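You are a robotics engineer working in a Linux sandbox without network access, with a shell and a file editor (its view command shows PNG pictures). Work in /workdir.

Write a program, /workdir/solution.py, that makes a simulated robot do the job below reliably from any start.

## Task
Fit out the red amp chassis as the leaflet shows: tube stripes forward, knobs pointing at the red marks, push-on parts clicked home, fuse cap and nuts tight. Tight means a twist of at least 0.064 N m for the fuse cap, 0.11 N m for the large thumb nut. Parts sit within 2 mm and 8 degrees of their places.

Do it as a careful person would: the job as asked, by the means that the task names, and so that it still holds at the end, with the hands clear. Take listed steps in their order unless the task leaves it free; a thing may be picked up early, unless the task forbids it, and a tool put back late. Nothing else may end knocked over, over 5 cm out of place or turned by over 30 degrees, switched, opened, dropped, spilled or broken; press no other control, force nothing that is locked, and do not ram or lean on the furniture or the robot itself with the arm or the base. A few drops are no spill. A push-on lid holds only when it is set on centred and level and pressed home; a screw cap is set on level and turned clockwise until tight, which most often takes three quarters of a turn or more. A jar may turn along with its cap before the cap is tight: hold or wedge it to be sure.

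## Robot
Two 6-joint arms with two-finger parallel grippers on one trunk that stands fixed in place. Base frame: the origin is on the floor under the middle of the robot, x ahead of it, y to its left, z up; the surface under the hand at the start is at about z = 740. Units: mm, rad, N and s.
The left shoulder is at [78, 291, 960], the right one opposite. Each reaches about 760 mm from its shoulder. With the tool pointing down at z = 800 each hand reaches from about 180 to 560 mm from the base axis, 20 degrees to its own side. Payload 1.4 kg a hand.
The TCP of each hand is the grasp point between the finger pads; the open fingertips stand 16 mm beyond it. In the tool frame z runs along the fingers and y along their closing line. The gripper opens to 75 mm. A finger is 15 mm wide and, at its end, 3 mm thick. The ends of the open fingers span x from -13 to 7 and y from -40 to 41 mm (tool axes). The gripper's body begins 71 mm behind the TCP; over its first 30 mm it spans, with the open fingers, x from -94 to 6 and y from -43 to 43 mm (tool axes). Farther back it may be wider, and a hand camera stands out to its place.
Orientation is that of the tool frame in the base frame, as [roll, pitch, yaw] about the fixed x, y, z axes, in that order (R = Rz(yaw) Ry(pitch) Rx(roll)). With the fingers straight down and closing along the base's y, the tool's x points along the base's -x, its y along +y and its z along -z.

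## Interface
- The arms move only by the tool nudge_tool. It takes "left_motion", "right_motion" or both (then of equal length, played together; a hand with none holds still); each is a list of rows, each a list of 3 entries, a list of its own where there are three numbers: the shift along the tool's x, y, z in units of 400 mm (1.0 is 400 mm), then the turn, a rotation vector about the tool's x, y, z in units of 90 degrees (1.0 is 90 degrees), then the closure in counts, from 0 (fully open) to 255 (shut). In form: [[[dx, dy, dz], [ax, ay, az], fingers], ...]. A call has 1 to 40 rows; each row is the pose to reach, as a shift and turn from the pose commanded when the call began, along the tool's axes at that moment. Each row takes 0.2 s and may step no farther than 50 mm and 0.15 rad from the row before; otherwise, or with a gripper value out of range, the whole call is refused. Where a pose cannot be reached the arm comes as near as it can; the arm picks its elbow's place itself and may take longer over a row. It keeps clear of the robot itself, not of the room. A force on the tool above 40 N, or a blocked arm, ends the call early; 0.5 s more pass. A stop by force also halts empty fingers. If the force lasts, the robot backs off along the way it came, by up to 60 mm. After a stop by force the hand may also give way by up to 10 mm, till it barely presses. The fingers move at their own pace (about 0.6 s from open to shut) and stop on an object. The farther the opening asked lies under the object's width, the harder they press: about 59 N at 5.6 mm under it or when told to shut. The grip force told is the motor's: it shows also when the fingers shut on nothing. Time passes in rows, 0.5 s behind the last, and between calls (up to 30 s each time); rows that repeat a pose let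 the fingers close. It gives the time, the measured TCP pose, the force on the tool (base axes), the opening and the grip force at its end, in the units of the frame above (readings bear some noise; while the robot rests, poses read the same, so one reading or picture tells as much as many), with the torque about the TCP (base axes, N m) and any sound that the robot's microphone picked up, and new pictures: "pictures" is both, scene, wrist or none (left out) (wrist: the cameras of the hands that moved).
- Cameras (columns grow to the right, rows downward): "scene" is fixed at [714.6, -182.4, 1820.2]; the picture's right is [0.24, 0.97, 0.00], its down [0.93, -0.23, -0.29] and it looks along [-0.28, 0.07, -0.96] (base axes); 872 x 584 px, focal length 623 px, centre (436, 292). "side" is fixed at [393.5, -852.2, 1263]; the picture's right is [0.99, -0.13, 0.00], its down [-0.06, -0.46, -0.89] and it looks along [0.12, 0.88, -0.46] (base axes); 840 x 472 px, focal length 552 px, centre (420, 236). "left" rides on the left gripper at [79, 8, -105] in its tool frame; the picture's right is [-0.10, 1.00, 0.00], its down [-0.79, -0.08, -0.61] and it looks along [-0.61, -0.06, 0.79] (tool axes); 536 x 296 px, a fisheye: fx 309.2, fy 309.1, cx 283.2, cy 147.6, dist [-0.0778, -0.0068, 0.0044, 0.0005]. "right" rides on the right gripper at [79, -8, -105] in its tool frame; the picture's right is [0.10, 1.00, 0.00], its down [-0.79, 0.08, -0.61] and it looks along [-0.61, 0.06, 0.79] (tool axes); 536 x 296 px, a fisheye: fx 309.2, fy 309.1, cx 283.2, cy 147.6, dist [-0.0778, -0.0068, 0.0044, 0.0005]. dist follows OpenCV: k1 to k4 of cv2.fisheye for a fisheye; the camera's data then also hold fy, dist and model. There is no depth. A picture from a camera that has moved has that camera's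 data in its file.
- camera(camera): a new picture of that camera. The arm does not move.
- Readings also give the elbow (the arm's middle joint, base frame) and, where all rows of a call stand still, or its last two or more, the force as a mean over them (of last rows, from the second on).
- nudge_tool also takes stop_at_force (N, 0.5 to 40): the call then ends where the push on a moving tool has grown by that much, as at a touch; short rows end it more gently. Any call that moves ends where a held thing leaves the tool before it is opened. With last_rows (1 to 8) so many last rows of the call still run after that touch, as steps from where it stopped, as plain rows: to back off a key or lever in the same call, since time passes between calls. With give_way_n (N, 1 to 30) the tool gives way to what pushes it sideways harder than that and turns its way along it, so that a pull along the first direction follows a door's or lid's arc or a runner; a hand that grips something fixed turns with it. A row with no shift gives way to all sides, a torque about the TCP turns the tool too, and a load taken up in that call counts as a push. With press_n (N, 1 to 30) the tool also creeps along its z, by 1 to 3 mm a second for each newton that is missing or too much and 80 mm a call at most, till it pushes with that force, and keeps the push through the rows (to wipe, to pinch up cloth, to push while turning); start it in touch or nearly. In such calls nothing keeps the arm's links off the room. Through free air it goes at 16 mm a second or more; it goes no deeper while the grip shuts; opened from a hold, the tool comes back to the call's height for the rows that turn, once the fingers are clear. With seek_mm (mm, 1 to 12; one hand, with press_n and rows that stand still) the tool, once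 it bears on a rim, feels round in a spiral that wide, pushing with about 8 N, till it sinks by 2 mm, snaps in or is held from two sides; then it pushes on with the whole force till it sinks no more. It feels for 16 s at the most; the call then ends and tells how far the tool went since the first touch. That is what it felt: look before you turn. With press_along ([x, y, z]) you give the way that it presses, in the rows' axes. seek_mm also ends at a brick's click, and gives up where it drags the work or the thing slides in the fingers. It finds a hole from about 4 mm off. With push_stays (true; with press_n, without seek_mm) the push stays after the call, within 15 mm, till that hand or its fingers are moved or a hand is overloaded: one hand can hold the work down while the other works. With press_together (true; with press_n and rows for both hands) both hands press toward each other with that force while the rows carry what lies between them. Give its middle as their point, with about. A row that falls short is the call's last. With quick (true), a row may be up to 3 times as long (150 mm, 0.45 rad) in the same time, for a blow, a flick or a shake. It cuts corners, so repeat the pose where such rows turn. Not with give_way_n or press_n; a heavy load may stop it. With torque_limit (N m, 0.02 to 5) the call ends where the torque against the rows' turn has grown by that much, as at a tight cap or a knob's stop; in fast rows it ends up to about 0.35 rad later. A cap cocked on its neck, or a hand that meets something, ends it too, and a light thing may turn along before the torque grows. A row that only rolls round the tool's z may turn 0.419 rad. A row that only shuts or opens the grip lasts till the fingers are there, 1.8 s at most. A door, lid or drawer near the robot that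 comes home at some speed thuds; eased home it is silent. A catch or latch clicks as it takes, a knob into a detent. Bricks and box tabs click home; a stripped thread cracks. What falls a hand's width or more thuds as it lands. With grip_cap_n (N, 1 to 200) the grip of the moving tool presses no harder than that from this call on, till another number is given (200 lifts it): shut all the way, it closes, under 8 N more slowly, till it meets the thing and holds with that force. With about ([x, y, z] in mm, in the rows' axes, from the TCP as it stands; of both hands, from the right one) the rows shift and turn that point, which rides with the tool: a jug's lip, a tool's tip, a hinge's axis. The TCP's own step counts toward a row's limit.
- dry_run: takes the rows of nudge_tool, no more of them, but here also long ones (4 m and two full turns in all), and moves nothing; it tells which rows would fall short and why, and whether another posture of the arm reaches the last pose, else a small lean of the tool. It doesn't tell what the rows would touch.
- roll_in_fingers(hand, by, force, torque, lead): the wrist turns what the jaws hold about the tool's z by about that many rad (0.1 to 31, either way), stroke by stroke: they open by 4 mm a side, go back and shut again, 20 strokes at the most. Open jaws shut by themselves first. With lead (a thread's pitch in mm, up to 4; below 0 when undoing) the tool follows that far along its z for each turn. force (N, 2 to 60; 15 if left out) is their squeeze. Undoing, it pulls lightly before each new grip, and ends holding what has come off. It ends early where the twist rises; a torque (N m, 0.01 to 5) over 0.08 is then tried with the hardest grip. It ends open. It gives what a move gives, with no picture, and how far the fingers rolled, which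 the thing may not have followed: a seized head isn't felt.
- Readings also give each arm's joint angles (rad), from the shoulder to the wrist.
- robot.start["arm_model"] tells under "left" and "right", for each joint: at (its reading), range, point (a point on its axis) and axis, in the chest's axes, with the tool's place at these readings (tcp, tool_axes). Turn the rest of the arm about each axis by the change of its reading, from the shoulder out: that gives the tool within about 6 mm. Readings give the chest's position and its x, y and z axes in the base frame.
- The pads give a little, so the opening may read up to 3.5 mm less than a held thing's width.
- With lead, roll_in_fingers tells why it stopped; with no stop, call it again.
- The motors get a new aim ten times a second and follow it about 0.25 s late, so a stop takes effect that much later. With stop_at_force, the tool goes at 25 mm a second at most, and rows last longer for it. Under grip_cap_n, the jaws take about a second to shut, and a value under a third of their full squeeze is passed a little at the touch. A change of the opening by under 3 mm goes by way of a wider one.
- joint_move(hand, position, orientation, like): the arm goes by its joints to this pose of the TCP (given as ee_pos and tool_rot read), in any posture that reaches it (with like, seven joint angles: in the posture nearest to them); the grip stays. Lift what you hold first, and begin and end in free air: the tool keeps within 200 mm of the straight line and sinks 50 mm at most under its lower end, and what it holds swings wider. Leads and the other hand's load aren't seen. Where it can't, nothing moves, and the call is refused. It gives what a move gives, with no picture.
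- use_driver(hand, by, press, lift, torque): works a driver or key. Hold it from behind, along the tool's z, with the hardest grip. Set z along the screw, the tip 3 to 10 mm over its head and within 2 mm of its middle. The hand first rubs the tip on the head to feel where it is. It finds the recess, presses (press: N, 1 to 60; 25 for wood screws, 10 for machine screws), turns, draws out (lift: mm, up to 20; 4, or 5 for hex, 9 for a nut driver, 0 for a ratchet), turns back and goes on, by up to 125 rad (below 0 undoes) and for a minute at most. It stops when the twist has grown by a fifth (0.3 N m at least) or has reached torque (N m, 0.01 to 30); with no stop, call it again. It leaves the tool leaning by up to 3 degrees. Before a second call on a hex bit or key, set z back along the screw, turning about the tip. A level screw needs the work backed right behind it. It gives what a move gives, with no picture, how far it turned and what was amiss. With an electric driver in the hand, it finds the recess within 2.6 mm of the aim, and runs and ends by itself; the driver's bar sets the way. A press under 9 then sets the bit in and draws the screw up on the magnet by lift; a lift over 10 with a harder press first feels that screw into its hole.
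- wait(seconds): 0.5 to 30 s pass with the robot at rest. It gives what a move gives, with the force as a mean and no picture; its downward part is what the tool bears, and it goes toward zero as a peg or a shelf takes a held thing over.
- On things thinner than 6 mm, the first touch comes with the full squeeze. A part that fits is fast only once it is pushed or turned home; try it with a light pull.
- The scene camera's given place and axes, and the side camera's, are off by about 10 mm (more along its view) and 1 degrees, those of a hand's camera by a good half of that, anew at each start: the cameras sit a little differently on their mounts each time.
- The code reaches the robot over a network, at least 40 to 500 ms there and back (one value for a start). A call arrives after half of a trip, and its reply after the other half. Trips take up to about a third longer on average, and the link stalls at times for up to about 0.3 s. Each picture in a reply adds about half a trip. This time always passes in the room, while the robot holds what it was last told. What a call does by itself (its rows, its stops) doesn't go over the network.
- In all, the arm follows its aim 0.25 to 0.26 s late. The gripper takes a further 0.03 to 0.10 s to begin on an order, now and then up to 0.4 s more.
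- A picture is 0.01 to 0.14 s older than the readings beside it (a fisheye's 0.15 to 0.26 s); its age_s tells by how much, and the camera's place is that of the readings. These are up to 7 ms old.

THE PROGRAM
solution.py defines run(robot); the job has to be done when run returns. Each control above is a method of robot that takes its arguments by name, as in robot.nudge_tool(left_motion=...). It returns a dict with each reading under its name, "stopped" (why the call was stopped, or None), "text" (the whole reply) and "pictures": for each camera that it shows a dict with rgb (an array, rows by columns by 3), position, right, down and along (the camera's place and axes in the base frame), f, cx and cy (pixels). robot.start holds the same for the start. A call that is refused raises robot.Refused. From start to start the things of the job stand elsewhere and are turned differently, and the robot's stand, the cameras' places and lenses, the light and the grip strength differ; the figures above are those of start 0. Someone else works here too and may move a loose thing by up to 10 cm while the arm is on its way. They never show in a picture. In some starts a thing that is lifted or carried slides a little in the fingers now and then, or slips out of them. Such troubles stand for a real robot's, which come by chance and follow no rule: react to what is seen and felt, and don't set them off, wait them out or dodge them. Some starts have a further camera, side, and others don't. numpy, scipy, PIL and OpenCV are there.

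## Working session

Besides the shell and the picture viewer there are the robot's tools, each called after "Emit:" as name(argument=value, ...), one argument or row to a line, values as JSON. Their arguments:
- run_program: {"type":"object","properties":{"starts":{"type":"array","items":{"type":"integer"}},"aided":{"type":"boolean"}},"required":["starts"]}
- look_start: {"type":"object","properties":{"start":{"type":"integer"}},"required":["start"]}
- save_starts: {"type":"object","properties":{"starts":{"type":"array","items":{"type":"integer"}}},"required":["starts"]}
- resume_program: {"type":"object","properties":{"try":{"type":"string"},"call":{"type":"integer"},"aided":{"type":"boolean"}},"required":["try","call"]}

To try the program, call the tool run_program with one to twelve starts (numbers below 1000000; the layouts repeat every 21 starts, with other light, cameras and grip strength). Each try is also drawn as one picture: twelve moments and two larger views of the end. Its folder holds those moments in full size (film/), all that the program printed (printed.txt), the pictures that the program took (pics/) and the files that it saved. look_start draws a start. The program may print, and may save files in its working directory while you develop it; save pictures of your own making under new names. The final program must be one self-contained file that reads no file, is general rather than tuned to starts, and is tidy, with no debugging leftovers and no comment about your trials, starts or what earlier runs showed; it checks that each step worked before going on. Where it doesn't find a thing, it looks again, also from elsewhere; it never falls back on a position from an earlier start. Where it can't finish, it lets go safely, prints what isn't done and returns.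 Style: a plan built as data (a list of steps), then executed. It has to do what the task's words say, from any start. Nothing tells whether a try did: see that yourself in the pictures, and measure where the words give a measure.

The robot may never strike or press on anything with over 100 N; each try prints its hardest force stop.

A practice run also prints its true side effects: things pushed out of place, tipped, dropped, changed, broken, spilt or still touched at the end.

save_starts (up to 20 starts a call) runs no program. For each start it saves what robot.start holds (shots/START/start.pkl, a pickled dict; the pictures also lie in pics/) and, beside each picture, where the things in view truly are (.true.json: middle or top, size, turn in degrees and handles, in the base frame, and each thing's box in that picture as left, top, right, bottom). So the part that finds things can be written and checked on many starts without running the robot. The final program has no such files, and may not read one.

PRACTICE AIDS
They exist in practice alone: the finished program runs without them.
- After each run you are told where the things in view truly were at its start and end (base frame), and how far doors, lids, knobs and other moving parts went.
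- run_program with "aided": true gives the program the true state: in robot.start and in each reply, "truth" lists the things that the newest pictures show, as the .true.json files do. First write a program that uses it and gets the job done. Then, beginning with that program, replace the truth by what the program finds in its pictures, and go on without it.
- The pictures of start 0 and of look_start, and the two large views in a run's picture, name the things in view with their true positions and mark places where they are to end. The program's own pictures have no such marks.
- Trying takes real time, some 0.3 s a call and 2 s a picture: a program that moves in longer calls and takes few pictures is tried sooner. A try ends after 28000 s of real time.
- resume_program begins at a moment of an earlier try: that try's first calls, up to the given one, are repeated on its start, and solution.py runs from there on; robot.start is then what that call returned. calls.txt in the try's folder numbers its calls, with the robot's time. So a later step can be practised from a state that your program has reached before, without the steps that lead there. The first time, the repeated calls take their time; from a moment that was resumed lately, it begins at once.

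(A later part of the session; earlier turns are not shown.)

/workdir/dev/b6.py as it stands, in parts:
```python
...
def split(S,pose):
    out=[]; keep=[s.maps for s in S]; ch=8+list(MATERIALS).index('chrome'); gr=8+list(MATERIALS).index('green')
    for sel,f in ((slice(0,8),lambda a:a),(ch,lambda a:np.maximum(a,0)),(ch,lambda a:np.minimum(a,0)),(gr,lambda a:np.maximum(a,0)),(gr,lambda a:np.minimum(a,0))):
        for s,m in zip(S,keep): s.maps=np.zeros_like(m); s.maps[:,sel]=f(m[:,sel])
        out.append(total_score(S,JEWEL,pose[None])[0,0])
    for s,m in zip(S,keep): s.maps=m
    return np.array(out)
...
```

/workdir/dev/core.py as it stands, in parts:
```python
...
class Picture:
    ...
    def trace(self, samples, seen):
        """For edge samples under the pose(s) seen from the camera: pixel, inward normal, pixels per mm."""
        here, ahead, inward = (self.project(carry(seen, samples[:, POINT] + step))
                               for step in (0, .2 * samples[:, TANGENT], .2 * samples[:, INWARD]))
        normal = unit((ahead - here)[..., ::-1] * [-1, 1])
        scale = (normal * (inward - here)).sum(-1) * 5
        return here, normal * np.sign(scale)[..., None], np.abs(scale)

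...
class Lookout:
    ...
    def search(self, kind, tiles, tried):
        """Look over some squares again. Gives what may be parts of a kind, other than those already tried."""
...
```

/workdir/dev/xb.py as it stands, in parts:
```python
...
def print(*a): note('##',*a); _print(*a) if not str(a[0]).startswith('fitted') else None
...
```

```bash
cd /workdir && for s in 306 314; do echo == $s; awk '/==== step 0/,/==== step 4/' runs/027_start$s/trace.txt | grep "====\|!!" | cut -c1-100; done; cat > /tmp/st.py <<'EOF'
import re,glob,collections,numpy as np
rows=collections.defaultdict(list)
for f in sorted(glob.glob('/workdir/runs/02[057]_start*/trace.txt')):
    L=open(f).read().split('\n'); cur=None; incheck=False
    for l in L:
        if 'pic' in l and re.search(r'pic \d+ \w+ (\S+)',l): incheck='check' in l
        m=re.search(r'refined fit ([a-z ]+)\[(.*?)\] t(\d+) y(-?\d+).*true-est \[(.*?)\] t(\d+) y(-?\d+)',l)
        if m and incheck:
            d=np.array(m[5].split(),float)
            if cur is None: cur=[f[14:26],[],None,[]]; rows[m[1]].append(cur)
            cur[1].append(int(m[4])); cur[3].append(d[2])
            if np.hypot(*d[:2])<6: cur[2]=int(m[7])
        elif 'fitted' in l or '##' in l or 'plan' in l: cur=None; incheck=False
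for k,v in rows.items():
    v=[r for r in v if r[2] is not None]
    if k=='guard': continue
    e=np.array([r[1][-1]-r[2] for r in v]); t=np.array([r[2] for r in v])
    print(k,len(v),'true rms %.1f'%np.sqrt((t**2).mean()),'est err mean %.1f sd %.1f'%(e.mean(),e.std()),'dz %.1f'%np.mean([r[3][-1] for r in v]))
    print('   ',[(r[0][:3]+r[0][-3:],r[1],r[2]) for r in v if abs(r[2])>4 or abs(r[1][-1])>4])
EOF
python3 /tmp/st.py; sed -n '/^class Kind/,/^DISH/p' src/p3_shapes.py
```

```text
== 306
  67  114s ==== step 0 first preamp tube
  96  202s    !! click/slide/follow ['heard: snap']  
  98  203s    !! click/release/relax ['heard: pop']  
 104  213s ==== step 1 second preamp tube
 136  277s    !! click/push_home/press ['heard: snap']  
 146  292s ==== step 2 first shield
 171  345s    !! click/push_home/press ['heard: snap']  
 175  350s ==== step 3 second shield
 250  510s    !! click/push_home/press ['heard: snap']  
 254  514s ==== step 4 rectifier
== 314
  61  114s ==== step 0 first preamp tube
 118  258s    !! click/push_home/press ['heard: snap']  
 120  260s    !! click/release/relax ['heard: pop']  
 127  270s ==== step 1 second preamp tube
 157  329s    !! click/push_home/press ['heard: snap']  
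 167  346s ==== step 2 first shield
 194  403s    !! click/push_home/press ['heard: snap']  
 198  407s ==== step 3 second shield
 231  477s    !! click/push_home/press ['heard: snap']  
 235  481s ==== step 4 rectifier
preamp tube 48 true rms 1.8 est err mean -0.8 sd 1.8 dz -1.8
    [('020253', [3, 9, 6], -1), ('020253', [3, -6, -6], -3), ('020257', [-6, -6, -6], -2), ('027309', [-6, -6, -6], -4)]
power tube 68 true rms 2.9 est err mean -0.5 sd 2.5 dz -2.2
    [('020254', [-6, -6, -6], -3), ('020256', [-6, -5, -6], -2), ('020256', [3], 5), ('020258', [-7, -7, -7], -3), ('020260', [6, 6, 6], 3), ('025276', [-10, -7, -7], -4), ('025276', [-3, -10, -10], -4), ('025276', [8, 9, 5], 6), ('027306', [-6, -3, -6], -4), ('027306', [-6, -6, -6], -4), ('027309', [3], 6), ('027312', [-6, -5, -5], -8), ('027312', [-9, -9, -8], -8), ('027314', [-6, -6, -6], -1), ('027314', [6, 6, 7], 7), ('027314', [-6, -6, -6], -1), ('027314', [6, 6, 6], 5)]
knob 73 true rms 1.1 est err mean -0.5 sd 1.0 dz -0.6
    []
rectifier 33 true rms 2.7 est err mean 1.3 sd 1.4 dz -0.3
    [('020254', [-3], -5), ('025275', [-9, -9, -9], -9), ('025275', [6, 6, 6], 2), ('025290', [6, 6, 6], 4), ('027306', [-3], -5)]
class Kind:
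    """A kind of part: a turned profile and perhaps a straight-sided block."""
    name: str
    profile: list             # from the bottom: z, radius, material from there on
    rims: list                # z and radius of the circles that show as edges
    grips: list
    tilts: tuple              # the tilts at which it comes to rest; the second is the one to lay it down at
    depths: tuple             # how far beyond the TCP it may be held
    asides: tuple = (0,)      # how far from its axis it may be held
    block: tuple = None       # corners (anticlockwise), bottom, top, material
    lines: tuple = ()         # marks on the block's top: start, end, width, colour
    holes: tuple = ()         # in the block's top: y, radius
    stripe: tuple = None      # between which heights it runs, and at which radius
    marking: tuple = (GREY, .25, .7, -3)   # a mark's colour, the share of it that may be faint, its full contrast, the log odds without it
    rolls: dict = field(default_factory=dict)    # at which spins it rests at a tilt, if that matters
    holders: tuple = ([(9e3, 0)], 0, 0)    # their places, within which distance they hold it, how high over the board
    toppled: float = .95      # how much evidence for any pose but the upright one counts
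    squeeze: float = 45
    least: float = 8          # the score under which a find is not believed
    hole: float = 0           # the radius of the hole that tells its closed end from its open one

    def __post_init__(self):
        self.levels, self.radii = np.array([entry[:2] for entry in self.profile], float).T
        self.height, self.radius = self.levels[-1], self.radii.max()
        self.middle = np.array([0, 0, self.height / 2])
        self.keyed = bool(self.stripe or self.block)
        self.variants = turn(Z, np.arange(0, 360, 3 if self.stripe else 360) * DEG)
        if self.hole:
            self.variants = about(shift(*self.middle), turn(Y, (0, np.pi)))
        self.bore = np.interp(np.arange(-1, self.height + 1, .5) + .25, self.levels, self.radii, 0, 0).astype(np.float32)
        step = max(self.height / 24, 2)
        self.solids, wall, fixed = [], [], []
        for (z0, r0, material), (z1, r1, _) in zip(self.profile, self.profile[1:]):
            span = np.hypot(z1 - z0, r1 - r0)
            if z1 > z0 and r0 + r1:
                self.solids.append(post(0, 0, max(r0, r1), z0, z1))
                count = int(span / step) + 1
                wall += [(z0 + t * (z1 - z0), r0 + t * (r1 - r0), (z1 - z0) / span, (r0 - r1) / span, span / count)
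                         for t in (np.arange(count) + .5) / count if material != "pins"]
            if material in MATERIALS:
                count = int(span / step / 2) + 1
                for k, t in enumerate((np.arange(count) + .5) / count):
                    z, r = z0 + t * (z1 - z0), r0 + t * (r1 - r0)
                    out = spokes(int(np.pi * r / step) + 1, k)
                    fixed.append(patches(r * out + (0, 0, z), (out * (z1 - z0) + (0, 0, r0 - r1)) / span,
                                         2 * np.pi * r * span / count / len(out), material))
        for z, r in self.rims:
            rim = circle((0, 0, z), r, count=max(int(2 * np.pi * r / step), 10))
            fixed.append(np.c_[rim[:, :6], np.tile((2 * np.pi * r / len(rim), EDGE), (len(rim), 1))])
        self.wall = np.array(wall, np.float32).reshape(-1, 5)
        self.shoulders = np.zeros((0, 14), np.float32)
        for (z0, r0, _), (z, r, _), (z1, r1, _) in zip(self.profile, self.profile[1:], self.profile[2:]):
            if z0 < z < z1 and r0 > r > r1:
                rim = circle((0, 0, z), r, count=max(int(2 * np.pi * r / step), 10))
                normals = [-rim[:, INWARD] * rise + (0, 0, fall) for rise, fall in ((z - z0, r0 - r), (z1 - z, r - r1))]
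                rim = np.column_stack([rim[:, :6], np.tile((2 * np.pi * r / len(rim), EDGE), (len(rim), 1)), *normals])
                self.shoulders = np.vstack([self.shoulders, rim]).astype(np.float32)
        rings = {*zip(self.levels, self.radii), *map(tuple, self.wall[::2, :2])}
        self.hull = np.vstack([r * spokes(12 if r else 1) + (0, 0, z) for z, r in rings])
        self.marks = np.zeros((0, 13))
        self.fixed = np.vstack(fixed + (self.add_block() if self.block else [])).astype(np.float32)
        self.extent = np.ptp(self.hull, axis=0).max()
        self.materials = np.intersect1d(self.fixed[:, 7], range(len(MATERIALS))).astype(int)

    def add_block(self):
        corners, bottom, top, material = self.block
        ring = np.array(corners + corners[:1], float)
        step = max(np.ptp(ring, axis=0).max() / 40, 2.5)
        self.faces = unit(np.diff(ring, axis=0)[:, ::-1] * (1, -1))
        self.faces = np.c_[self.faces, (self.faces * ring[1:]).sum(1)].astype(np.float32)
        self.solids.append(box(ring[:, X].min(), ring[:, X].max(), ring[:, Y].min(), ring[:, Y].max(), bottom, top))
        rings = [np.c_[ring, np.full(len(ring), z)] for z in (bottom, top)]
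        self.hull = np.vstack([self.hull, *rings])
        features = [creases(line, step) for line in [*rings, *zip(rings[0][1:], rings[1][1:])]]
        for face, start, end in zip(self.faces, ring, ring[1:]):
            middles = straight((*start, (bottom + top) / 2), (*end, (bottom + top) / 2), 0, step=2 * step)[:, POINT]
            area = length(end - start) * (top - bottom) / len(middles)
            features += [patches(middles, (*face[:2], 0), area, material)] if material else []
        marks = [circle((0, y, top), radius, "black", "white", 8) for y, radius in self.holes]
        if self.holes:
            face = grid(np.linspace(-20, 20, 5), np.linspace(-110, 110, 23), [top])
            face = face[(np.abs(face[:, X]) > 17) | ((np.abs(face[:, Y]) > 85) & (face[:, X] != 0))]
            features += [patches(face[k::2], (0, 0, 1), 70, shine) for k, shine in enumerate(("white", "silver"))]
        for start, end, width, colour in self.lines:
            start, end = np.array((*start, top)), np.array((*end, top))
            marks.append(straight(start, end, np.cross((0, 0, 1), unit(end - start)), colour,
                                  "black" if colour == "white" else "white", 1.5 * step, width))
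            features += [] if self.holes else [patches(straight(start, end, 0, step=2)[:, POINT], (0, 0, 1), 8, "line")]
        self.marks = np.vstack([self.marks, *marks])
        return features

    def contains(self, x, y, z):
        """Which points lie clearly inside."""
        inside = np.hypot(x, y) < self.bore[np.clip(2 * z + 2, 0, len(self.bore) - 1).astype(int)] - .6
        if self.block:
            within = (z > self.block[1] + .3) & (z < self.block[2] - .3)
            for face in self.faces:
                within &= x * face[0] + y * face[1] < face[2] - .4
            inside |= within
        return inside

    def features(self, eyes):
        """What each eye sees of it: places, directions, sizes across the line of sight, materials."""
        eyes = eyes.astype(np.float32)[:, None]
        z, r, out, up, span = np.tile(self.wall, (2, 1)).T
        grazing = (r - up * (eyes[..., Z] - z) / out) / (length(eyes[..., :2]) + 1e-3)
        sides = np.repeat(np.float32([1, -1]), len(self.wall))
        angle = np.arctan2(eyes[..., Y], eyes[..., X]) + sides * np.arccos(np.clip(grazing, -1, 1))
        cos, sin = np.cos(angle), np.sin(angle)
        contour = np.stack(np.broadcast_arrays(r * cos, r * sin, z, -up * cos, -up * sin, out, span * (np.abs(grazing) < 1),
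                                               np.float32(EDGE)), -1)
        shoulders, views = np.tile(self.shoulders[:, :8], (len(eyes), 1, 1)), eyes - self.shoulders[:, POINT]
        shoulders[..., 6] *= (views * self.shoulders[:, 8:11]).sum(-1) * (views * self.shoulders[:, 11:]).sum(-1) < 0
        features = np.concatenate([contour, shoulders, np.broadcast_to(self.fixed, (len(eyes),) + self.fixed.shape)], 1)
        points, directions, materials = features[..., :3], features[..., 3:6], features[0, :, 7].astype(int)
        views = unit(eyes - points)
        facing = np.einsum("...k,...k", views, directions)
        sizes = features[..., 6] * np.where(materials == EDGE, np.sqrt(np.maximum(1 - facing ** 2, 0)), np.maximum(facing - .15, 0))
        for distance in (2.5, 7, 14, 25):
            sizes *= ~self.contains(*np.moveaxis(points + distance * views, -1, 0))
        return points, directions, sizes, materials

    def outline(self, eye):
        points, directions, sizes, materials = self.features(eye[None])
        chosen = (materials == EDGE) & (sizes[0] > .7)
        points, tangents = points[0, chosen], directions[0, chosen]
        samples = edges(points, tangents, unit(np.cross(tangents, eye - points)))
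        return np.vstack([samples, self.marks]) if eye[Z] > self.height + 10 else samples


OCTAL_PINS = [(0, 0, "pins"), (0, 9.5, "pins")]
PREAMP = Kind("preamp tube", [(0, 0, "pins"), (0, 6, "pins"), (7, 6, "glass"), (7, 9.5, "glass"), (9, 10.5, "glass"),
                              (44, 10.5, None), (49, 8.5, None), (53, 3, "pins"), (56, 0, None)],
              [(7.5, 10), (43, 10.5)], [Grip((12, 44), 21)], (0, 90, 72), (2, 9), stripe=(14, 40, 10.6), marking=((2, 0, -1), .5, .16, -3), holders=(SMALL_RINGS, 7, 3.2), least=6)
POWER = Kind("power tube", OCTAL_PINS + [(14.5, 9.5, "black"), (14.5, 16, "black"), (35, 16, None), (35, 14.3, "glass"), (72, 14.3, None),
                                         (79, 12, None), (84, 6, None), (85, 0, None)],
             [(14.5, 16), (35, 15.5), (71, 14.3)], [Grip((37, 72), 28.6)], (0, 92, 74, 102), (-4, 5), stripe=(16, 33, 16.2), holders=(BIG_RINGS, 8, 2.4), least=13)
RECTIFIER = Kind("rectifier", OCTAL_PINS + [(14.5, 9.5, "brown"), (14.5, 16, "brown"), (35.5, 16, None), (35.5, 14.3, "glass"), (50, 17.3, "glass"),
                                            (61, 19.3, "glass"), (68, 19.5, "glass"), (77, 17.5, "glass"), (88, 12.8, None),
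                                            (97, 12.8, None), (103, 8, None), (105, 0, None)],
                 [(14.5, 16), (35.5, 15.5)], [Grip((56, 74), 38.5)], (0, 87, 77, 100), (-8, 3), stripe=(16, 34, 16.2), holders=(BIG_RINGS, 8, 2.4), least=15)
SHIELD = Kind("shield", [(0, 0, None), (0, 13.5, "silver"), (66, 13.5, None), (66, 0, None)],
              [(0, 13.3), (66, 13.2), (66, 6)], [Grip((24, 66), 27)], (0, 90), (-2, 7), least=9, hole=6, marking=(GREY, .5, .2, -1.5))
KNOB = Kind("knob", [(0, 0, "black"), (0, 10.5, "black"), (9, 10.5, "black"), (10.5, 7, None), (10.5, 0, None), (20, 0, None)],
            [(0, 10.5)], [Grip((3, 10), 21, (345, 0, 15, 165, 180, 195), (0, 50)), Grip((11, 20), 30, (75, 90, 105, 255, 270, 285), (0, 50)),
                          Grip((0, 14), 30, None, (60, 180))], (0, 110, 29, 180), (7, 10, 13),
            block=([(-13, -5.5), (2, -5.5), (17, -1.3), (17, 1.3), (2, 5.5), (-13, 5.5)], 11, 20, "black"),
            lines=[((0, 0), (16, 0), 1.8, "white")], rolls={110: (-71, 71), 90: (-52, 52, -125, 125), 74: (180,), 29: (0,)}, toppled=.85)
FUSE = Kind("fuse", [(0, 0, None), (0, 3.1, None), (6.5, 3.1, "white"), (25.5, 3.1, None), (32, 3.1, None), (32, 0, None)],
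            [(0, 3.1), (32, 3.1)], [Grip((20, 32), 6.2)], (0, 90), (8, 11, 14), holders=([FUSE_STAND], 6, 0), least=1.3)
JEWEL = Kind("jewel", [(0, 0, "chrome"), (0, 3.5, "chrome"), (7, 3.5, "chrome"), (7, 8.5, "chrome"), (14, 8.5, None), (14, 7, "green"),
                       (17.5, 4.8, "green"), (19, 0, None)],
             [(0, 3.5), (7, 8.5), (14, 8.5), (14, 7)], [Grip((7, 14), 17, None, (0, 180)), Grip((10, 14), 17, None, (0, 180))], (0, 90, 49, 137, 180), (8, 11, 13), holders=([JEWEL_RING], 6, 0), toppled=.85, least=4)
CAP = Kind("fuse cap", [(0, 0, "black"), (0, 9.3, "black"), (23, 9.3, None), (23, 0, None)],
           [(0, 9.3), (23, 9.2)], [Grip((6, 23), 18.6)], (0, 90), (4, 9), toppled=.7)
NUT = Kind("thumb nut", [(0, 0, "brass"), (0, 5.5, "brass"), (4, 5.5, "brass"), (4, 10, "brass"), (11, 10, "brass"),
                         (11, 3, None), (11, 0, None)],
           [(4, 10), (11, 9.8), (11, 2.5)], [Grip((4, 11), 20, None, (0, 180))], (0, 90, 35, 180), (10, 11, 12), holders=(NUT_PINS, 6, 0), toppled=.9)
GUARD = Kind("guard", [(0, 0, None), (11, 0, None)], [], [Grip((0, 11), 48, (90, 270))], (0,), (8, 11), (-85, -40, 0, 40, 85),
             block=([(-24, -114), (24, -114), (24, 114), (-24, 114)], 0, 11, None), holes=[(-101, 3), (101, 3)],
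             lines=[((-15, y), (15, y), 3.6, "black") for y in range(-77, 78, 11)], holders=([(-167, 0)], 45, 12), squeeze=60, least=18)
BALL = [(35 - 25.5 * np.cos(angle), 25.5 * np.sin(angle), "moss") for angle in np.arange(60, 181, 20) * DEG]
DISH = Kind("dish", [(0, 0, None), (22, 0, None)] + BALL, [], [], (0,), (),
```

```bash
cd /workdir; show(){ n=$(grep -n "## $2" runs/027_start$1/trace.txt | head -1 | cut -d: -f1); echo "== $1"; sed -n "$((n-$3)),$((n+$4))p" runs/027_start$1/trace.txt | grep -v "  pic\|near " | cut -c1-190; }; show 309 "guard" 32 22; show 311 guard 14 14; show 314 "second thumb" 12 8; show 309 "rectifier" 14 6
```

```text
== 309
 767 1719s     refined find guard[-166.8    0.2  767.1] t0 y-0 | true-est [-0.2 -0.2 -1.1] t0 y0
 767 1719s inspected guard[-166.    -0.1  766.5] t0 y-0 -> guard[-166.8    0.2  767.1] t0 y-0 | true-est [-0.2 -0.2 -1.1] t0 y0 score 262
 767 1719s plan pick right cost 1.8 final True width 48 tool pitch 40 to [-10.  -50.8 914.5] t0 grasp at [-0.  -6.3 10.7] pick pitch 40
 770 1728s    settled pick 0.4deg [ 0.8 -0.4 -0.4]
 771 1728s     refined fit guard[-167.     1.1  767. ] t0 y-0 | true-est [-0.  -1.1 -1. ] t0 y0
 772 1730s    slid pick [ 1.5 -0.2 -1.7]
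 774 1735s    settled pick 0.1deg [ 0.1  0.5 -0.5]
 775 1737s    shut 60 N open 47.6
 776 1738s plan carry right cost 1.5 final True width 48 tool pitch 40 to [-10.  -50.8 914.5] t0
 779 1748s    settled hover 0.1deg [ 0.3 -0.3  0.8]
 780 1748s    held guard[-10.4 -50.2 944.3] t0 y0 | true-est [-1.6 -1.8 -4.3] t1 y0 open 47.5
 781 1750s    slid insert [-0.5 -0.2 -1.7]
 784 1758s    settled insert 0.1deg [-0.5 -1.1  2.6]
 788 1766s    settled insert 0.3deg [-0.5 -0.4 -0.8]
 790 1767s    slid probe [-0.5 -0.4 -0.8]
 791 1770s    height dip 5.42 xy [-0.1  1.4] aim [0. 0. 2.]
 792 1772s    height dip 5.47 xy [-0.4  1.9] aim [-0.8  0.7 -1.6]
 793 1775s    height dip 6.14 xy [ 1.4 -1. ] aim [ 0.1 -1.5 -1.6]
 794 1777s    height dip 5.78 xy [-0.5  1.5] aim [ 1.1  1.4 -1.5]
 795 1780s    height dip 5.18 xy [0.1 0.6] aim [-2.1 -0.4 -1.4]
 796 1782s    height dip 8.18 xy [ 1.5 -0.5] aim [ 2.  -1.3 -1.5]
 797 1784s    height dip 5.75 xy [-0.7  2.4] aim [-0.7  2.5 -1.4]
 798 1787s    height dip 5.20 xy [-0.   1.4] aim [-0.5  0.9 -1.3]
 799 1788s    slid leave [-0.5 -0.3 -7.3]
 799 1788s    height leave 5.20 xy [0.6 0.3] aim [ 0. -0. -3.]
 799 1788s ## guard: it does not go down into its place
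 800 1789s plan carry right cost 1.5 final True width 48 tool pitch 40 to [-10.  -50.8 914.5] t0
 803 1796s    settled hover 0.2deg [1.  1.5 0.8]
 805 1796s    held guard[-11.6 -51.4 943.2] t0 y0 | true-est [-1.4 -1.6 -4.2] t0 y0 open 47.5
 806 1798s    slid insert [ 1.1  0.1 -1.6]
 809 1806s    settled insert 0.2deg [-1.   0.1  3.1]
 811 1809s    settled insert 0.2deg [-0.6 -0.1  0.4]
 813 1811s    slid probe [-0.8  0.4  0.7]
 814 1813s    height dip 5.31 xy [0.9 0.7] aim [0. 0. 2.]
 815 1816s    height dip 5.56 xy [0.6 2. ] aim [-0.8  0.7 -1.7]
 816 1818s    height dip 5.97 xy [ 0.8 -0.8] aim [ 0.1 -1.5 -1.6]
 817 1820s    height dip 5.58 xy [0.8 2.3] aim [ 1.1  1.4 -1.4]
 818 1823s    height dip 5.68 xy [0.4 0.5] aim [-2.1 -0.4 -1.4]
 819 1825s    height dip 5.28 xy [ 2.2 -0.4] aim [ 2.  -1.3 -1.4]
 820 1828s    height dip 5.18 xy [0.3 2.6] aim [-0.7  2.5 -1.4]
 821 1830s    height dip 6.04 xy [ 0.9 -0.8] aim [-1.3 -2.5 -1.4]
 822 1832s    height dip 5.94 xy [1.4 1.8] aim [ 2.8  1.  -1.4]
 823 1835s    height dip 6.00 xy [-0.3  1.8] aim [-2.9  1.2 -1.4]
 824 1837s    height dip 5.20 xy [ 1.6 -0.7] aim [ 1.4 -3.  -1.4]
 825 1840s    height dip 4.99 xy [0.7 2.1] aim [ 1.   3.3 -1.4]
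== 311
 769 1516s ==== step 13 guard
 774 1535s     refined find guard[-166.5   -0.   767.9] t0 y-0 | true-est [-0.5  0.  -1.9] t0 y0
 774 1535s inspected guard[-166.3    0.6  766.5] t0 y0 -> guard[-166.5   -0.   767.9] t0 y-0 | true-est [-0.5  0.  -1.9] t0 y0 score 199
 774 1535s plan pick left cost 0.6 final True width 48 tool pitch 20 to [-10.1 -51.2 914.5] t0 grasp at [ 0.   4.1 12.5] pick pitch 20
 778 1547s    settled pick 0.2deg [-0.   0.2 -0.2]
 779 1547s     refined fit guard[-166.9   -0.3  767.4] t0 y-0 | true-est [-0.1  0.3 -1.4] t0 y0
 780 1548s    slid pick [ 0.3  0.7 -0. ]
 782 1553s    settled pick 0.1deg [ 0.   0.4 -0.2]
 783 1555s    shut 60 N open 47.6
 784 1556s plan carry left cost 0.3 final True width 48 tool pitch 20 to [-10.1 -51.2 914.5] t0
 789 1567s ## guard: the hand is held off its place
 790 1568s plan carry left cost 7.4 final False width 48 tool pitch 20 to [-167.    0.  761.] t0
 793 1576s    settled hover 0.3deg [ 0.7 -0.6  0.7]
 794 1576s    held guard[-167.7    0.7  790.9] t0 y0 | true-est [-0.3  0.3 -6.9] t1 y0 open 47.4
 795 1578s    settled set_down 0.2deg [-0.1 -0.3  0.3]
 796 1580s    slid set_down [ 1.  -0.6  0.2]
 797 1581s    slid set_down [ 1.1 -0.4 -1.9]
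 798 1582s    slid set_down [ 1.1 -0.5 -8.8]
 801 1585s    slid let_go [-0.8  1.2 -0.7]
 805 1591s     refined find guard[-167.1    0.5  767.6] t0 y-180 | true-est [ 0.1  0.5 -1.6] t0 y0
 805 1591s inspected guard[-167.2    1.2  766.5] t0 y0 -> guard[-167.1    0.5  767.6] t0 y-180 | true-est [ 0.1  0.5 -1.6] t0 y0 score 107
 805 1591s plan pick left cost 1.8 final True width 48 tool pitch 30 to [-10.1 -51.1 914.5] t0 grasp at [ 0.   2.7 13.2] pick pitch 30
== 314
1091 2289s fitted
1091 2289s ==== step 15 second thumb nut
1096 2307s     refined find thumb nut[-225.7 -189.5  746.5] t0 y-42 | true-est [-0.3 -0.5 -1.5] t0 y137
1096 2307s inspected thumb nut[-226.  -190.7  745.5] t0 y-14 -> thumb nut[-225.7 -189.5  746.5] t0 y-42 | true-est [-0.3 -0.5 -1.5] t0 y137 score 48
1096 2307s plan pick right cost 16.3 final False width 20 tool pitch 20 to [ -70. -435.  740.] t0 grasp at [ 0.2  0.2 20.2] pick pitch 20
1101 2320s    settled pick 0.7deg [ 4.1  0.8 -2.4]
1102 2320s     refined fit thumb nut[-225.6 -189.9  746.6] t0 y-43 | true-est [-0.4 -0.1 -1.6] t0 y137
1103 2322s    slid pick [-6.5 -5.6 -1.1]
1107 2330s ## second thumb nut: the hand is held off its place
1114 2349s     refined find thumb nut[-225.9 -189.4  746.4] t0 y-71 | true-est [-0.1 -0.6 -1.4] t0 y137
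1114 2349s inspected thumb nut[-225.6 -189.9  746.6] t0 y-43 -> thumb nut[-225.9 -189.4  746.4] t0 y-71 | true-est [-0.1 -0.6 -1.4] t0 y137 score 48
1114 2349s plan pick right cost 21.3 final False width 20 tool pitch 20 to [ -70. -435.  740.] t0 grasp at [ 0.2  0.2 20.2] pick pitch 20
1117 2360s    settled pick 0.1deg [0.8 0.4 0.8]
== 309
 309  687s     refined find rectifier[ -49.3 -236.4  767.3] t87 y100 p0.21/0.04 | true-est [-0.7  1.4 -0.3] t87 y109
 311  692s     refined find rectifier[ -49.5 -236.4  767.3] t87 y100 p0.22/0.04 | true-est [-0.5  1.4 -0.3] t87 y109
 311  692s inspected rectifier[ -50.  -236.5  767.6] t88 y99 -> rectifier[ -49.5 -236.4  767.3] t87 y100 p0.22/0.04 | true-est [-0.5  1.4 -0.3] t87 y109 score 146
 311  692s plan pick right cost 18.5 final False width 38 tool pitch 13 to [-160.  -517.4  756.1] t87 grasp at [ 3.   1.7 67.2] pick pitch 14
 314  704s    settled pick 0.1deg [ 0.6 -1.7 -0.3]
 315  704s     refined fit rectifier[ -49.7 -236.1  767.3] t86 y100 p0.23/0.05 | true-est [-0.3  1.1 -0.3] t87 y109
 316  707s    slid pick [-1.  -2.1 -0.5]
 319  715s    settled pick 0.5deg [-1.1  0.4  0. ]
 320  717s    shut 45 N open 37.6
 324  722s    slid let_go [ 0.9 -0.2  1.6]
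 324  722s ## rectifier: it did not come up in the fingers
 329  733s     refined find rectifier[ -49.6 -233.6  767.7] t87 y90 p0.23/0.05 | true-est [-0.4  1.6 -0.7] t87 y99
 331  738s     refined find rectifier[ -49.6 -233.5  767.7] t87 y90 p0.23/0.05 | true-est [-0.4  1.5 -0.7] t87 y99
```

```bash
cd /workdir && awk '/==== step 6/,/==== step 7/' runs/027_start312/trace.txt | grep -v "  pic\|near \|slid" | cut -c1-180 | awk '/height dip/{c++; if(c>5 && c<24) next} {print}' | head -60
```

```text
 333  756s ==== step 6 second power tube
 337  773s     refined find power tube[  62.2 -342.1  791.7] t0 y13 p0.69/0.68 | true-est [-0.2 -0.9  0.3] t0 y11
 339  777s     refined find power tube[  62.3 -342.2  791.9] t0 y13 p1.00/1.00 | true-est [-0.3 -0.8  0.1] t0 y11
 339  777s inspected power tube[  63.4 -342.7  791.5] t0 y-3 -> power tube[  62.3 -342.2  791.9] t0 y13 p1.00/1.00 | true-est [-0.3 -0.8  0.1] t0 y11 score 83
 339  777s plan pick right cost 0.4 final True width 29 tool pitch 20 to [-10.  -46.2 806.5] t0 grasp at [-1.9  3.3 63.9] pick pitch 20
 342  784s    settled pick 0.2deg [ 0.8  0.2 -0.5]
 343  784s     refined fit power tube[  61.8 -343.7  792.6] t0 y10 p1.00/1.00 | true-est [ 0.2  0.7 -0.6] t0 y11
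 347  795s    settled pick 0.1deg [1.  0.2 2.5]
 348  796s    shut 45 N open 27.7
 349  798s plan carry right cost 0.3 final True width 29 tool pitch 20 to [-10.  -46.2 806.5] t0
 351  807s    settled hover 0.4deg [1.  0.6 1.3]
 352  807s    held power tube[-10.5 -47.  876.6] t0 y-0 p0.99/0.90 | true-est [ -0.5  -1.  -12.6] t5 y-8 open 26.4
 356  817s    settled insert 0.3deg [-0.5  0.9 -3.2]
 360  825s    settled insert 0.2deg [-1.2  1.1  0.7]
 363  829s    height dip 13.12 xy [ 1.3 -0.5] aim [0.  0.  5.4]
 364  832s    height dip 12.94 xy [ 1.3 -0.3] aim [-0.8  0.7  5.4]
 365  834s    height dip 12.97 xy [ 1.4 -0.8] aim [ 0.1 -1.5  5.4]
 366  837s    height dip 12.92 xy [1.6 0.1] aim [1.1 1.4 5.4]
 367  839s    height dip 12.76 xy [ 0.8 -0.1] aim [-2.1 -0.4  5.4]
 386  886s    height dip 13.25 xy [ 1.8 -2.5] aim [ 1.1 -4.9  5.4]
 387  888s    height dip 13.19 xy [1.1 0.6] aim [2.6 4.5 5.4]
 388  891s    height dip 12.66 xy [ 1.1 -0.9] aim [-5.  -1.6  5.4]
 388  891s ## second power tube: it does not find its way in
 389  892s plan carry right cost 0.3 final True width 29 tool pitch 20 to [-10.  -46.2 806.5] t0
 391  896s    settled hover 0.5deg [1.7 0.3 2.4]
 393  896s    held power tube[-11.2 -47.8 875.8] t0 y-0 p0.99/0.90 | true-est [  0.2  -1.2 -12.8] t5 y-8 open 26.4
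 396  904s    settled insert 0.1deg [-0.2  0.   0.8]
 400  912s    settled insert 0.2deg [-0.2  0.4 -0.9]
 403  916s    height dip 12.90 xy [ 1.5 -0.6] aim [0.  0.  5.4]
 404  919s    height dip 12.81 xy [0.8 0.3] aim [-0.8  0.7  5.4]
 405  921s    height dip 12.87 xy [ 1.3 -1.2] aim [ 0.1 -1.5  5.4]
 406  924s    height dip 13.11 xy [1.  0.4] aim [1.1 1.4 5.4]
 407  926s    height dip 12.94 xy [ 0.9 -0.1] aim [-2.1 -0.4  5.4]
 408  928s    height dip 12.77 xy [ 1.8 -2. ] aim [ 2.  -1.3  5.4]
 409  931s    height dip 12.65 xy [0.9 0.7] aim [-0.7  2.5  5.4]
 410  933s    height dip 12.87 xy [ 1.5 -1.6] aim [-1.3 -2.5  5.4]
 411  936s    height dip 13.10 xy [1.  0.5] aim [2.8 1.  5.4]
 412  938s    height dip 12.82 xy [0.6 0.6] aim [-2.9  1.2  5.4]
 413  941s    height dip 13.04 xy [ 1.7 -2.2] aim [ 1.4 -3.   5.4]
 414  943s    height dip 12.99 xy [0.9 0.7] aim [1.  3.3 5.4]
 415  946s    height dip 12.79 xy [ 1.3 -1.7] aim [-3.1 -1.8  5.4]
 416  948s    height dip 12.99 xy [ 1.9 -1.5] aim [ 3.7 -0.8  5.4]
 417  951s    height dip 13.23 xy [0.5 0.7] aim [-2.3  3.2  5.4]
 418  953s    height dip 12.98 xy [ 1.6 -2.2] aim [-0.5 -4.   5.4]
 419  956s    height dip 12.84 xy [0.9 0.7] aim [3.2 2.7 5.4]
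 420  958s    height dip 12.95 xy [0.4 0.6] aim [-4.3  0.2  5.4]
 421  961s    height dip 13.15 xy [ 1.7 -2. ] aim [ 3.2 -3.1  5.4]
 422  963s    !! insert/probe/dip ['heard: snap']  
 422  963s    height dip 12.32 xy [-0.2  2.4] aim [-0.2  4.6  5.4]
 426  968s    !! release/let_go/open_to ['heard: pop']  
 431  976s     refined fit power tube[ -9.9 -45.5 852.6] t0 y-6 p0.98/0.98 | true-est [-0.1 -0.5 -3.6] t0 y-8
 433  982s     refined fit power tube[ -9.6 -46.3 852.3] t0 y-5 p0.98/0.98 | true-est [-0.4  0.3 -3.3] t0 y-8
 435  987s     refined fit power tube[-10.  -46.6 852.7] t0 y-5 p0.98/0.98 | true-est [ 0.   0.6 -3.7] t0 y-8
 435  987s fitted
 435  987s ==== step 6 second power tube
 435  987s plan pick right cost 0.1 final True width 29 tool pitch 10 to [-10.1 -46.1 806.5] t0 grasp at [-0.8 -3.  64.5] pick pitch 10
 438  995s    settled pick 0.1deg [ 0.6  0.2 -1.5]
 439  995s     refined fit power tube[ -9.4 -45.  849.2] t0 y0 p0.98/0.98 | true-est [-0.6 -1.  -0.2] t0 y-8
 443 1006s    settled pick 0.1deg [-0.5  0.5 -0.8]
 444 1008s    !! fit/pick/shut ['heard: snap']  
```

```bash
cd /workdir && for d in runs/027_start* runs/020_start*; do echo -n "$d "; grep -o "heard:[^']*" $d/moves.txt | sort | uniq -c | tr '\n' ';'; echo; done; echo; for d in runs/020_start* runs/025_start* runs/027_start*; do grep "pop" $d/moves.txt | awk '{print $4}'; done | sort | uniq -c; echo; for r in 020 025 027; do echo $r $(cat runs/${r}_start*/moves.txt | grep -c "release/relax") $(cat runs/${r}_start*/moves.txt | grep "click/release/relax" | wc -l) $(cat runs/${r}_start*/moves.txt | grep pop | grep -c "relax\|open_to\|push_home"); done
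```

```text
runs/027_start303       4 heard: pop;     14 heard: snap;
runs/027_start304      11 heard: snap;
runs/027_start305       1 heard: pop;     12 heard: snap;
runs/027_start306       5 heard: pop;     15 heard: snap;
runs/027_start307      11 heard: snap;
runs/027_start308       2 heard: pop;     13 heard: snap;
runs/027_start309       1 heard: pop;     12 heard: snap;
runs/027_start310      11 heard: snap;
runs/027_start311       2 heard: pop;     13 heard: snap;
runs/027_start312       3 heard: pop;     14 heard: snap;
runs/027_start313      11 heard: snap;
runs/027_start314       8 heard: pop;     18 heard: snap;
runs/020_start252      10 heard: snap;
runs/020_start253       3 heard: pop;     14 heard: snap;
runs/020_start254       1 heard: pop;     12 heard: snap;
runs/020_start255      11 heard: snap;
runs/020_start256       2 heard: pop;     12 heard: snap;
runs/020_start257       2 heard: pop;     12 heard: snap;
runs/020_start258       1 heard: pop;     12 heard: snap;      1 heard: thud;
runs/020_start259      10 heard: snap;
runs/020_start260       1 heard: pop;     10 heard: snap;      1 heard: thud;

     10 click/release/relax
      2 fit/click/push_home
      4 fit/pick/shut
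     21 lifts/rise/follow
      8 release/let_go/open_to

020 210 93 3
025 108 37 4
027 259 133 13
```

```bash
cd /workdir && sed -n 1,203p src/p1_geometry.py | sed -n '100,203p'; grep -n "45[0-3]" runs/027_start304/calls.txt | head -8 | cut -c1-300
```

```text
    """A motion given in the frame of pose, as a motion of the world."""
    return pose @ motion @ inverse(pose)


def length(vectors):
    return np.linalg.norm(vectors, axis=-1)


def unit(vectors):
    return vectors / (length(vectors)[..., None] + 1e-12)


def resampled(path, way, marks):
    """The rows of a path at some marks along its way."""
    return np.transpose([np.interp(marks, way, column) for column in np.transpose(path)])


def wrapped(angle):
    return (angle + np.pi) % (2 * np.pi) - np.pi


def heading(pose, axis=X):
    return np.arctan2(pose[..., 1, axis], pose[..., 0, axis])


def spread(turn_xyz, shift_xyz):
    """A pose covariance from deviations in degrees and in mm."""
    return np.diag(np.r_[np.broadcast_to(turn_xyz, 3) * DEG, np.broadcast_to(shift_xyz, 3)] ** 2)


def recast(cov, frame):
    """A pose covariance given in some frame, in the axes in which that frame's pose is given."""
    lever = np.eye(6)
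    lever[3:, :3] = np.cross(np.eye(3), frame[:3, 3])
    change = lever @ np.kron(np.eye(2), frame[:3, :3])
    return change @ cov @ change.T


SIDE = {"left": 1, "right": -1}
SHOULDER = {hand: np.array([60., 300 * side, 960]) for hand, side in SIDE.items()}
LINKS = [(Z, (0, 0, 0)), (Y, (20, 0, 0)), (Y, (0, 0, 264)), (Y, (-60, 0, 245)), (X, (0, 0, 73.8)), (Z, (0, 0, 0))]
FLANGE = np.array([44, 0, 166.6])
LOWEST = np.array([-2.5, -1.5, 0.04, -1.535, -1.535, -2.059])
HIGHEST = np.array([2.5, 2.05, 3.0, 1.535, 1.535, 2.059])
HIGHEST_AT_EASE = np.minimum(HIGHEST, (9, 9, 9, 1.42, 9, 9))
STRAIGHT_ELBOW = np.arctan2(60, 245)
STIFFNESS = np.array([80, 80, 80, 10, 10, 10]) * 1000.
GIVE = np.array([0, .09, .1, .38, .79, 0]) * DEG / 100
DOWN = np.diag([-1., 1, -1, 1])


def joint_frames(q):
    frames, pose = [], np.eye(4)
    for k, (axis, place) in enumerate(LINKS):
        pose = pose @ shift(*place) @ turn(axis, q[..., k])
        frames.append(pose)
    return frames


def forward(q):
    """The tool's pose(s) from the shoulder."""
    return joint_frames(np.asarray(q, float))[-1] @ shift(*FLANGE)


def backward(pose):
    """The joint angles for tool pose(s) from the shoulder; out of reach, the elbow is straight."""
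    wrist = pose[..., :3, 3] - pose[..., :3, :3] @ FLANGE
    swing = np.arctan2(wrist[..., 1], wrist[..., 0])
    axes = turn(Z, -swing) @ pose
    pitch = np.arctan2(axes[..., 0, 2], axes[..., 2, 2]) % (2 * np.pi)
    out = np.hypot(wrist[..., 0], wrist[..., 1]) - 20 - 73.8 * np.sin(pitch)
    up = wrist[..., 2] - 73.8 * np.cos(pitch)
    forearm = np.hypot(245, 60)
    bend = np.arccos(np.clip((out ** 2 + up ** 2 - 264 ** 2 - forearm ** 2) / (2 * 264 * forearm), -1, 1))
    lean = np.arctan2(out, up) - np.arctan2(forearm * np.sin(bend), 264 + forearm * np.cos(bend))
    elbow = bend + STRAIGHT_ELBOW
    return np.stack([swing, lean, elbow, pitch - lean - elbow, np.arcsin(np.clip(-axes[..., 1, 2], -1, 1)),
                     np.arctan2(axes[..., 1, 0], axes[..., 1, 1])], -1)


def leeway(q):
    """How far the joints are from their limits, the elbow from being straight and the wrist from the robot's beam."""
    upper, fore = q[..., 1], q[..., 1] + q[..., 2]
    ahead = (20 + 264 * np.sin(upper) + 245 * np.sin(fore) - 60 * np.cos(fore)) * np.cos(q[..., 0])
    up = 264 * np.cos(upper) + 245 * np.cos(fore) + 60 * np.sin(fore)
    beam = np.hypot(np.maximum(ahead - 105, 0), np.maximum(up + 98, 0)) - 50
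    limits = np.minimum(q - LOWEST, HIGHEST_AT_EASE - q).min(-1)
    return np.min([limits, (q[..., 2] - STRAIGHT_ELBOW - .2) / 3, beam / 300], 0)


def joint_torques(q, point, force):
    """The joint torques that press with a force at a point, both from the shoulder."""
    return np.stack([(np.cross(point - frame[..., :3, 3], force) * frame[..., :3, axis]).sum(-1)
                     for frame, (axis, _) in zip(joint_frames(q), LINKS)], -1)


def sag(q):
    """How far the hand's weight bends each joint beyond its reading."""
    return GIVE * joint_torques(q, carry(joint_frames(q)[-1], [(0, 0, 70)])[..., 0, :], (0, 0, -1))


def pointing(place, yaw, pitch):
    """The tool pose(s) at a place, with the fingers swung forward from straight down."""
    return shift(*place) @ turn(Z, yaw) @ turn(Y, -np.asarray(pitch)) @ DOWN
167:167 451.2 s nudge_tool
450:450 1118.3 s nudge_tool
451:451 1123.9 s nudge_tool
452:452 1126.0 s nudge_tool
453:453 1134.3 s nudge_tool
582:582 1450.0 s nudge_tool
583:583 1452.9 s nudge_tool
996:996 2451.4 s nudge_tool
```

```bash
cd /workdir && for s in 303 306 314; do echo == $s; grep "====\|heard\|##" runs/027_start$s/trace.txt | cut -c1-90 | head -48; done
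```

```text
== 303
  61  124s ==== step 0 first preamp tube
 119  280s    !! click/push_home/press ['heard: snap']  
 127  294s ==== step 1 second preamp tube
 152  342s    !! click/push_home/press ['heard: snap']  
 155  344s    !! release/let_go/open_to ['heard: pop']  
 161  354s ==== step 1 second preamp tube
 170  375s    !! fit/pick/shut ['heard: snap']  
 171  376s    !! lifts/rise/follow ['heard: pop']  
 182  392s    !! click/push_home/press ['heard: snap']  
 190  402s ==== step 2 first shield
 217  456s    !! click/push_home/press ['heard: snap']  
 221  461s ==== step 3 second shield
 277  574s    !! click/push_home/press ['heard: snap']  
 281  579s ==== step 4 rectifier
 301  629s ## rectifier: stopped in row 11 (right hand): the held thing left the tool; the
 449  926s    !! click/push_home/press ['heard: snap']  
 457  938s ==== step 5 first power tube
 490 1012s    !! click/push_home/press ['heard: snap']  
 498 1023s ==== step 6 second power tube
 582 1186s    !! click/push_home/press ['heard: snap']  
 590 1196s ==== step 7 first knob
 623 1272s    !! click/push_home/press ['heard: snap']  
 626 1275s    !! release/let_go/open_to ['heard: pop']  
 631 1283s ==== step 7 first knob
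 642 1313s    !! lifts/rise/follow ['heard: pop']  
 654 1332s    !! click/push_home/press ['heard: snap']  
 662 1343s ==== step 8 second knob
 689 1405s    !! click/push_home/press ['heard: snap']  
 697 1417s ==== step 9 third knob
 725 1474s    !! click/push_home/press ['heard: snap']  
 733 1485s ==== step 10 fuse
 767 1563s ==== step 11 pilot jewel
 894 1856s    !! insert/probe/dip ['heard: snap']  
 898 1860s ==== step 12 fuse cap
 962 2031s ==== step 13 guard
1001 2111s ==== step 14 first thumb nut
1126 2438s ==== step 15 second thumb nut
== 306
  67  114s ==== step 0 first preamp tube
  96  202s    !! click/slide/follow ['heard: snap']  
  98  203s    !! click/release/relax ['heard: pop']  
 104  213s ==== step 1 second preamp tube
 136  277s    !! click/push_home/press ['heard: snap']  
 146  292s ==== step 2 first shield
 171  345s    !! click/push_home/press ['heard: snap']  
 175  350s ==== step 3 second shield
 209  418s ## second shield: it is no longer where it was
 222  448s ## second shield: it is no longer where it was
 250  510s    !! click/push_home/press ['heard: snap']  
 254  514s ==== step 4 rectifier
 374  762s    !! click/push_home/press ['heard: snap']  
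 382  774s ==== step 5 first power tube
 441  890s    !! click/push_home/press ['heard: snap']  
 444  893s    !! release/let_go/open_to ['heard: pop']  
 453  910s ## first power tube: it does not sit as the leaflet shows
 463  940s    !! fit/pick/shut ['heard: snap']  
 464  941s    !! lifts/rise/follow ['heard: pop']  
 478  963s    !! click/push_home/press ['heard: snap']  
 480  964s    !! click/release/relax ['heard: pop']  
 490  987s ## first power tube: it does not sit as the leaflet shows
 498 1006s    !! fit/pick/shut ['heard: snap']  
 499 1007s    !! lifts/rise/follow ['heard: pop']  
 511 1025s    !! click/push_home/press ['heard: snap']  
 519 1038s ==== step 6 second power tube
 649 1291s    !! click/push_home/press ['heard: snap']  
 659 1301s ==== step 7 first knob
 687 1364s    !! click/slide/follow ['heard: snap']  
 695 1375s ==== step 8 second knob
 723 1441s    !! click/slide/follow ['heard: snap']  
 731 1454s ==== step 9 third knob
 759 1512s    !! click/push_home/press ['heard: snap']  
 767 1522s ==== step 10 fuse
 796 1587s ==== step 11 pilot jewel
 869 1729s    !! click_from_above/push_home/press ['heard: snap']  
 873 1734s ==== step 12 fuse cap
 932 1891s ==== step 13 guard
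 970 1977s ==== step 14 first thumb nut
1076 2270s ==== step 15 second thumb nut
== 314
  61  114s ==== step 0 first preamp tube
 118  258s    !! click/push_home/press ['heard: snap']  
 120  260s    !! click/release/relax ['heard: pop']  
 127  270s ==== step 1 second preamp tube
 157  329s    !! click/push_home/press ['heard: snap']  
 167  346s ==== step 2 first shield
 194  403s    !! click/push_home/press ['heard: snap']  
 198  407s ==== step 3 second shield
 231  477s    !! click/push_home/press ['heard: snap']  
 235  481s ==== step 4 rectifier
 310  636s ## rectifier: it is no longer where it was
 338  694s    !! click/push_home/press ['heard: snap']  
 349  708s ==== step 5 first power tube
 444  901s    !! click/push_home/press ['heard: snap']  
 456  919s ## first power tube: it does not sit as the leaflet shows
 467  951s    !! lifts/rise/follow ['heard: pop']  
 482  973s    !! click/push_home/press ['heard: snap']  
 494  997s ## first power tube: it does not sit as the leaflet shows
 504 1018s    !! lifts/rise/follow ['heard: pop']  
 520 1045s    !! click/slide/follow ['heard: snap']  
 528 1058s ==== step 6 second power tube
 562 1132s    !! click/push_home/press ['heard: snap']  
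 574 1152s ## second power tube: it does not sit as the leaflet shows
 584 1179s    !! fit/pick/shut ['heard: pop']  
 600 1204s    !! click/slide/follow ['heard: snap']  
 612 1224s ## second power tube: it does not sit as the leaflet shows
 622 1250s    !! lifts/rise/follow ['heard: pop']  
 636 1272s    !! click/slide/follow ['heard: snap']  
 648 1291s ## second power tube: it does not sit as the leaflet shows
 658 1311s    !! lifts/rise/follow ['heard: pop']  
 669 1328s    !! click/slide/follow ['heard: snap']  
 677 1338s ==== step 7 first knob
 712 1416s    !! click/push_home/press ['heard: snap']  
 720 1428s ==== step 8 second knob
 748 1486s    !! click/slide/follow ['heard: snap']  
 756 1497s ==== step 9 third knob
 780 1543s    !! click/push_home/press ['heard: snap']  
 788 1554s ==== step 10 fuse
 820 1621s ==== step 11 pilot jewel
 849 1686s    !! click_from_above/release/relax ['heard: snap']  
 850 1687s    !! release/let_go/open_to ['heard: pop']  
 857 1702s    !! click_from_above/slide/follow ['heard: snap']  
 859 1704s ==== step 11 pilot jewel
 871 1738s    !! lifts/rise/follow ['heard: pop']  
 885 1760s    !! click_from_above/push_home/press ['heard: snap']  
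 889 1764s ==== step 12 fuse cap
 955 1936s ==== step 13 guard
 989 2005s ==== step 14 first thumb nut
```

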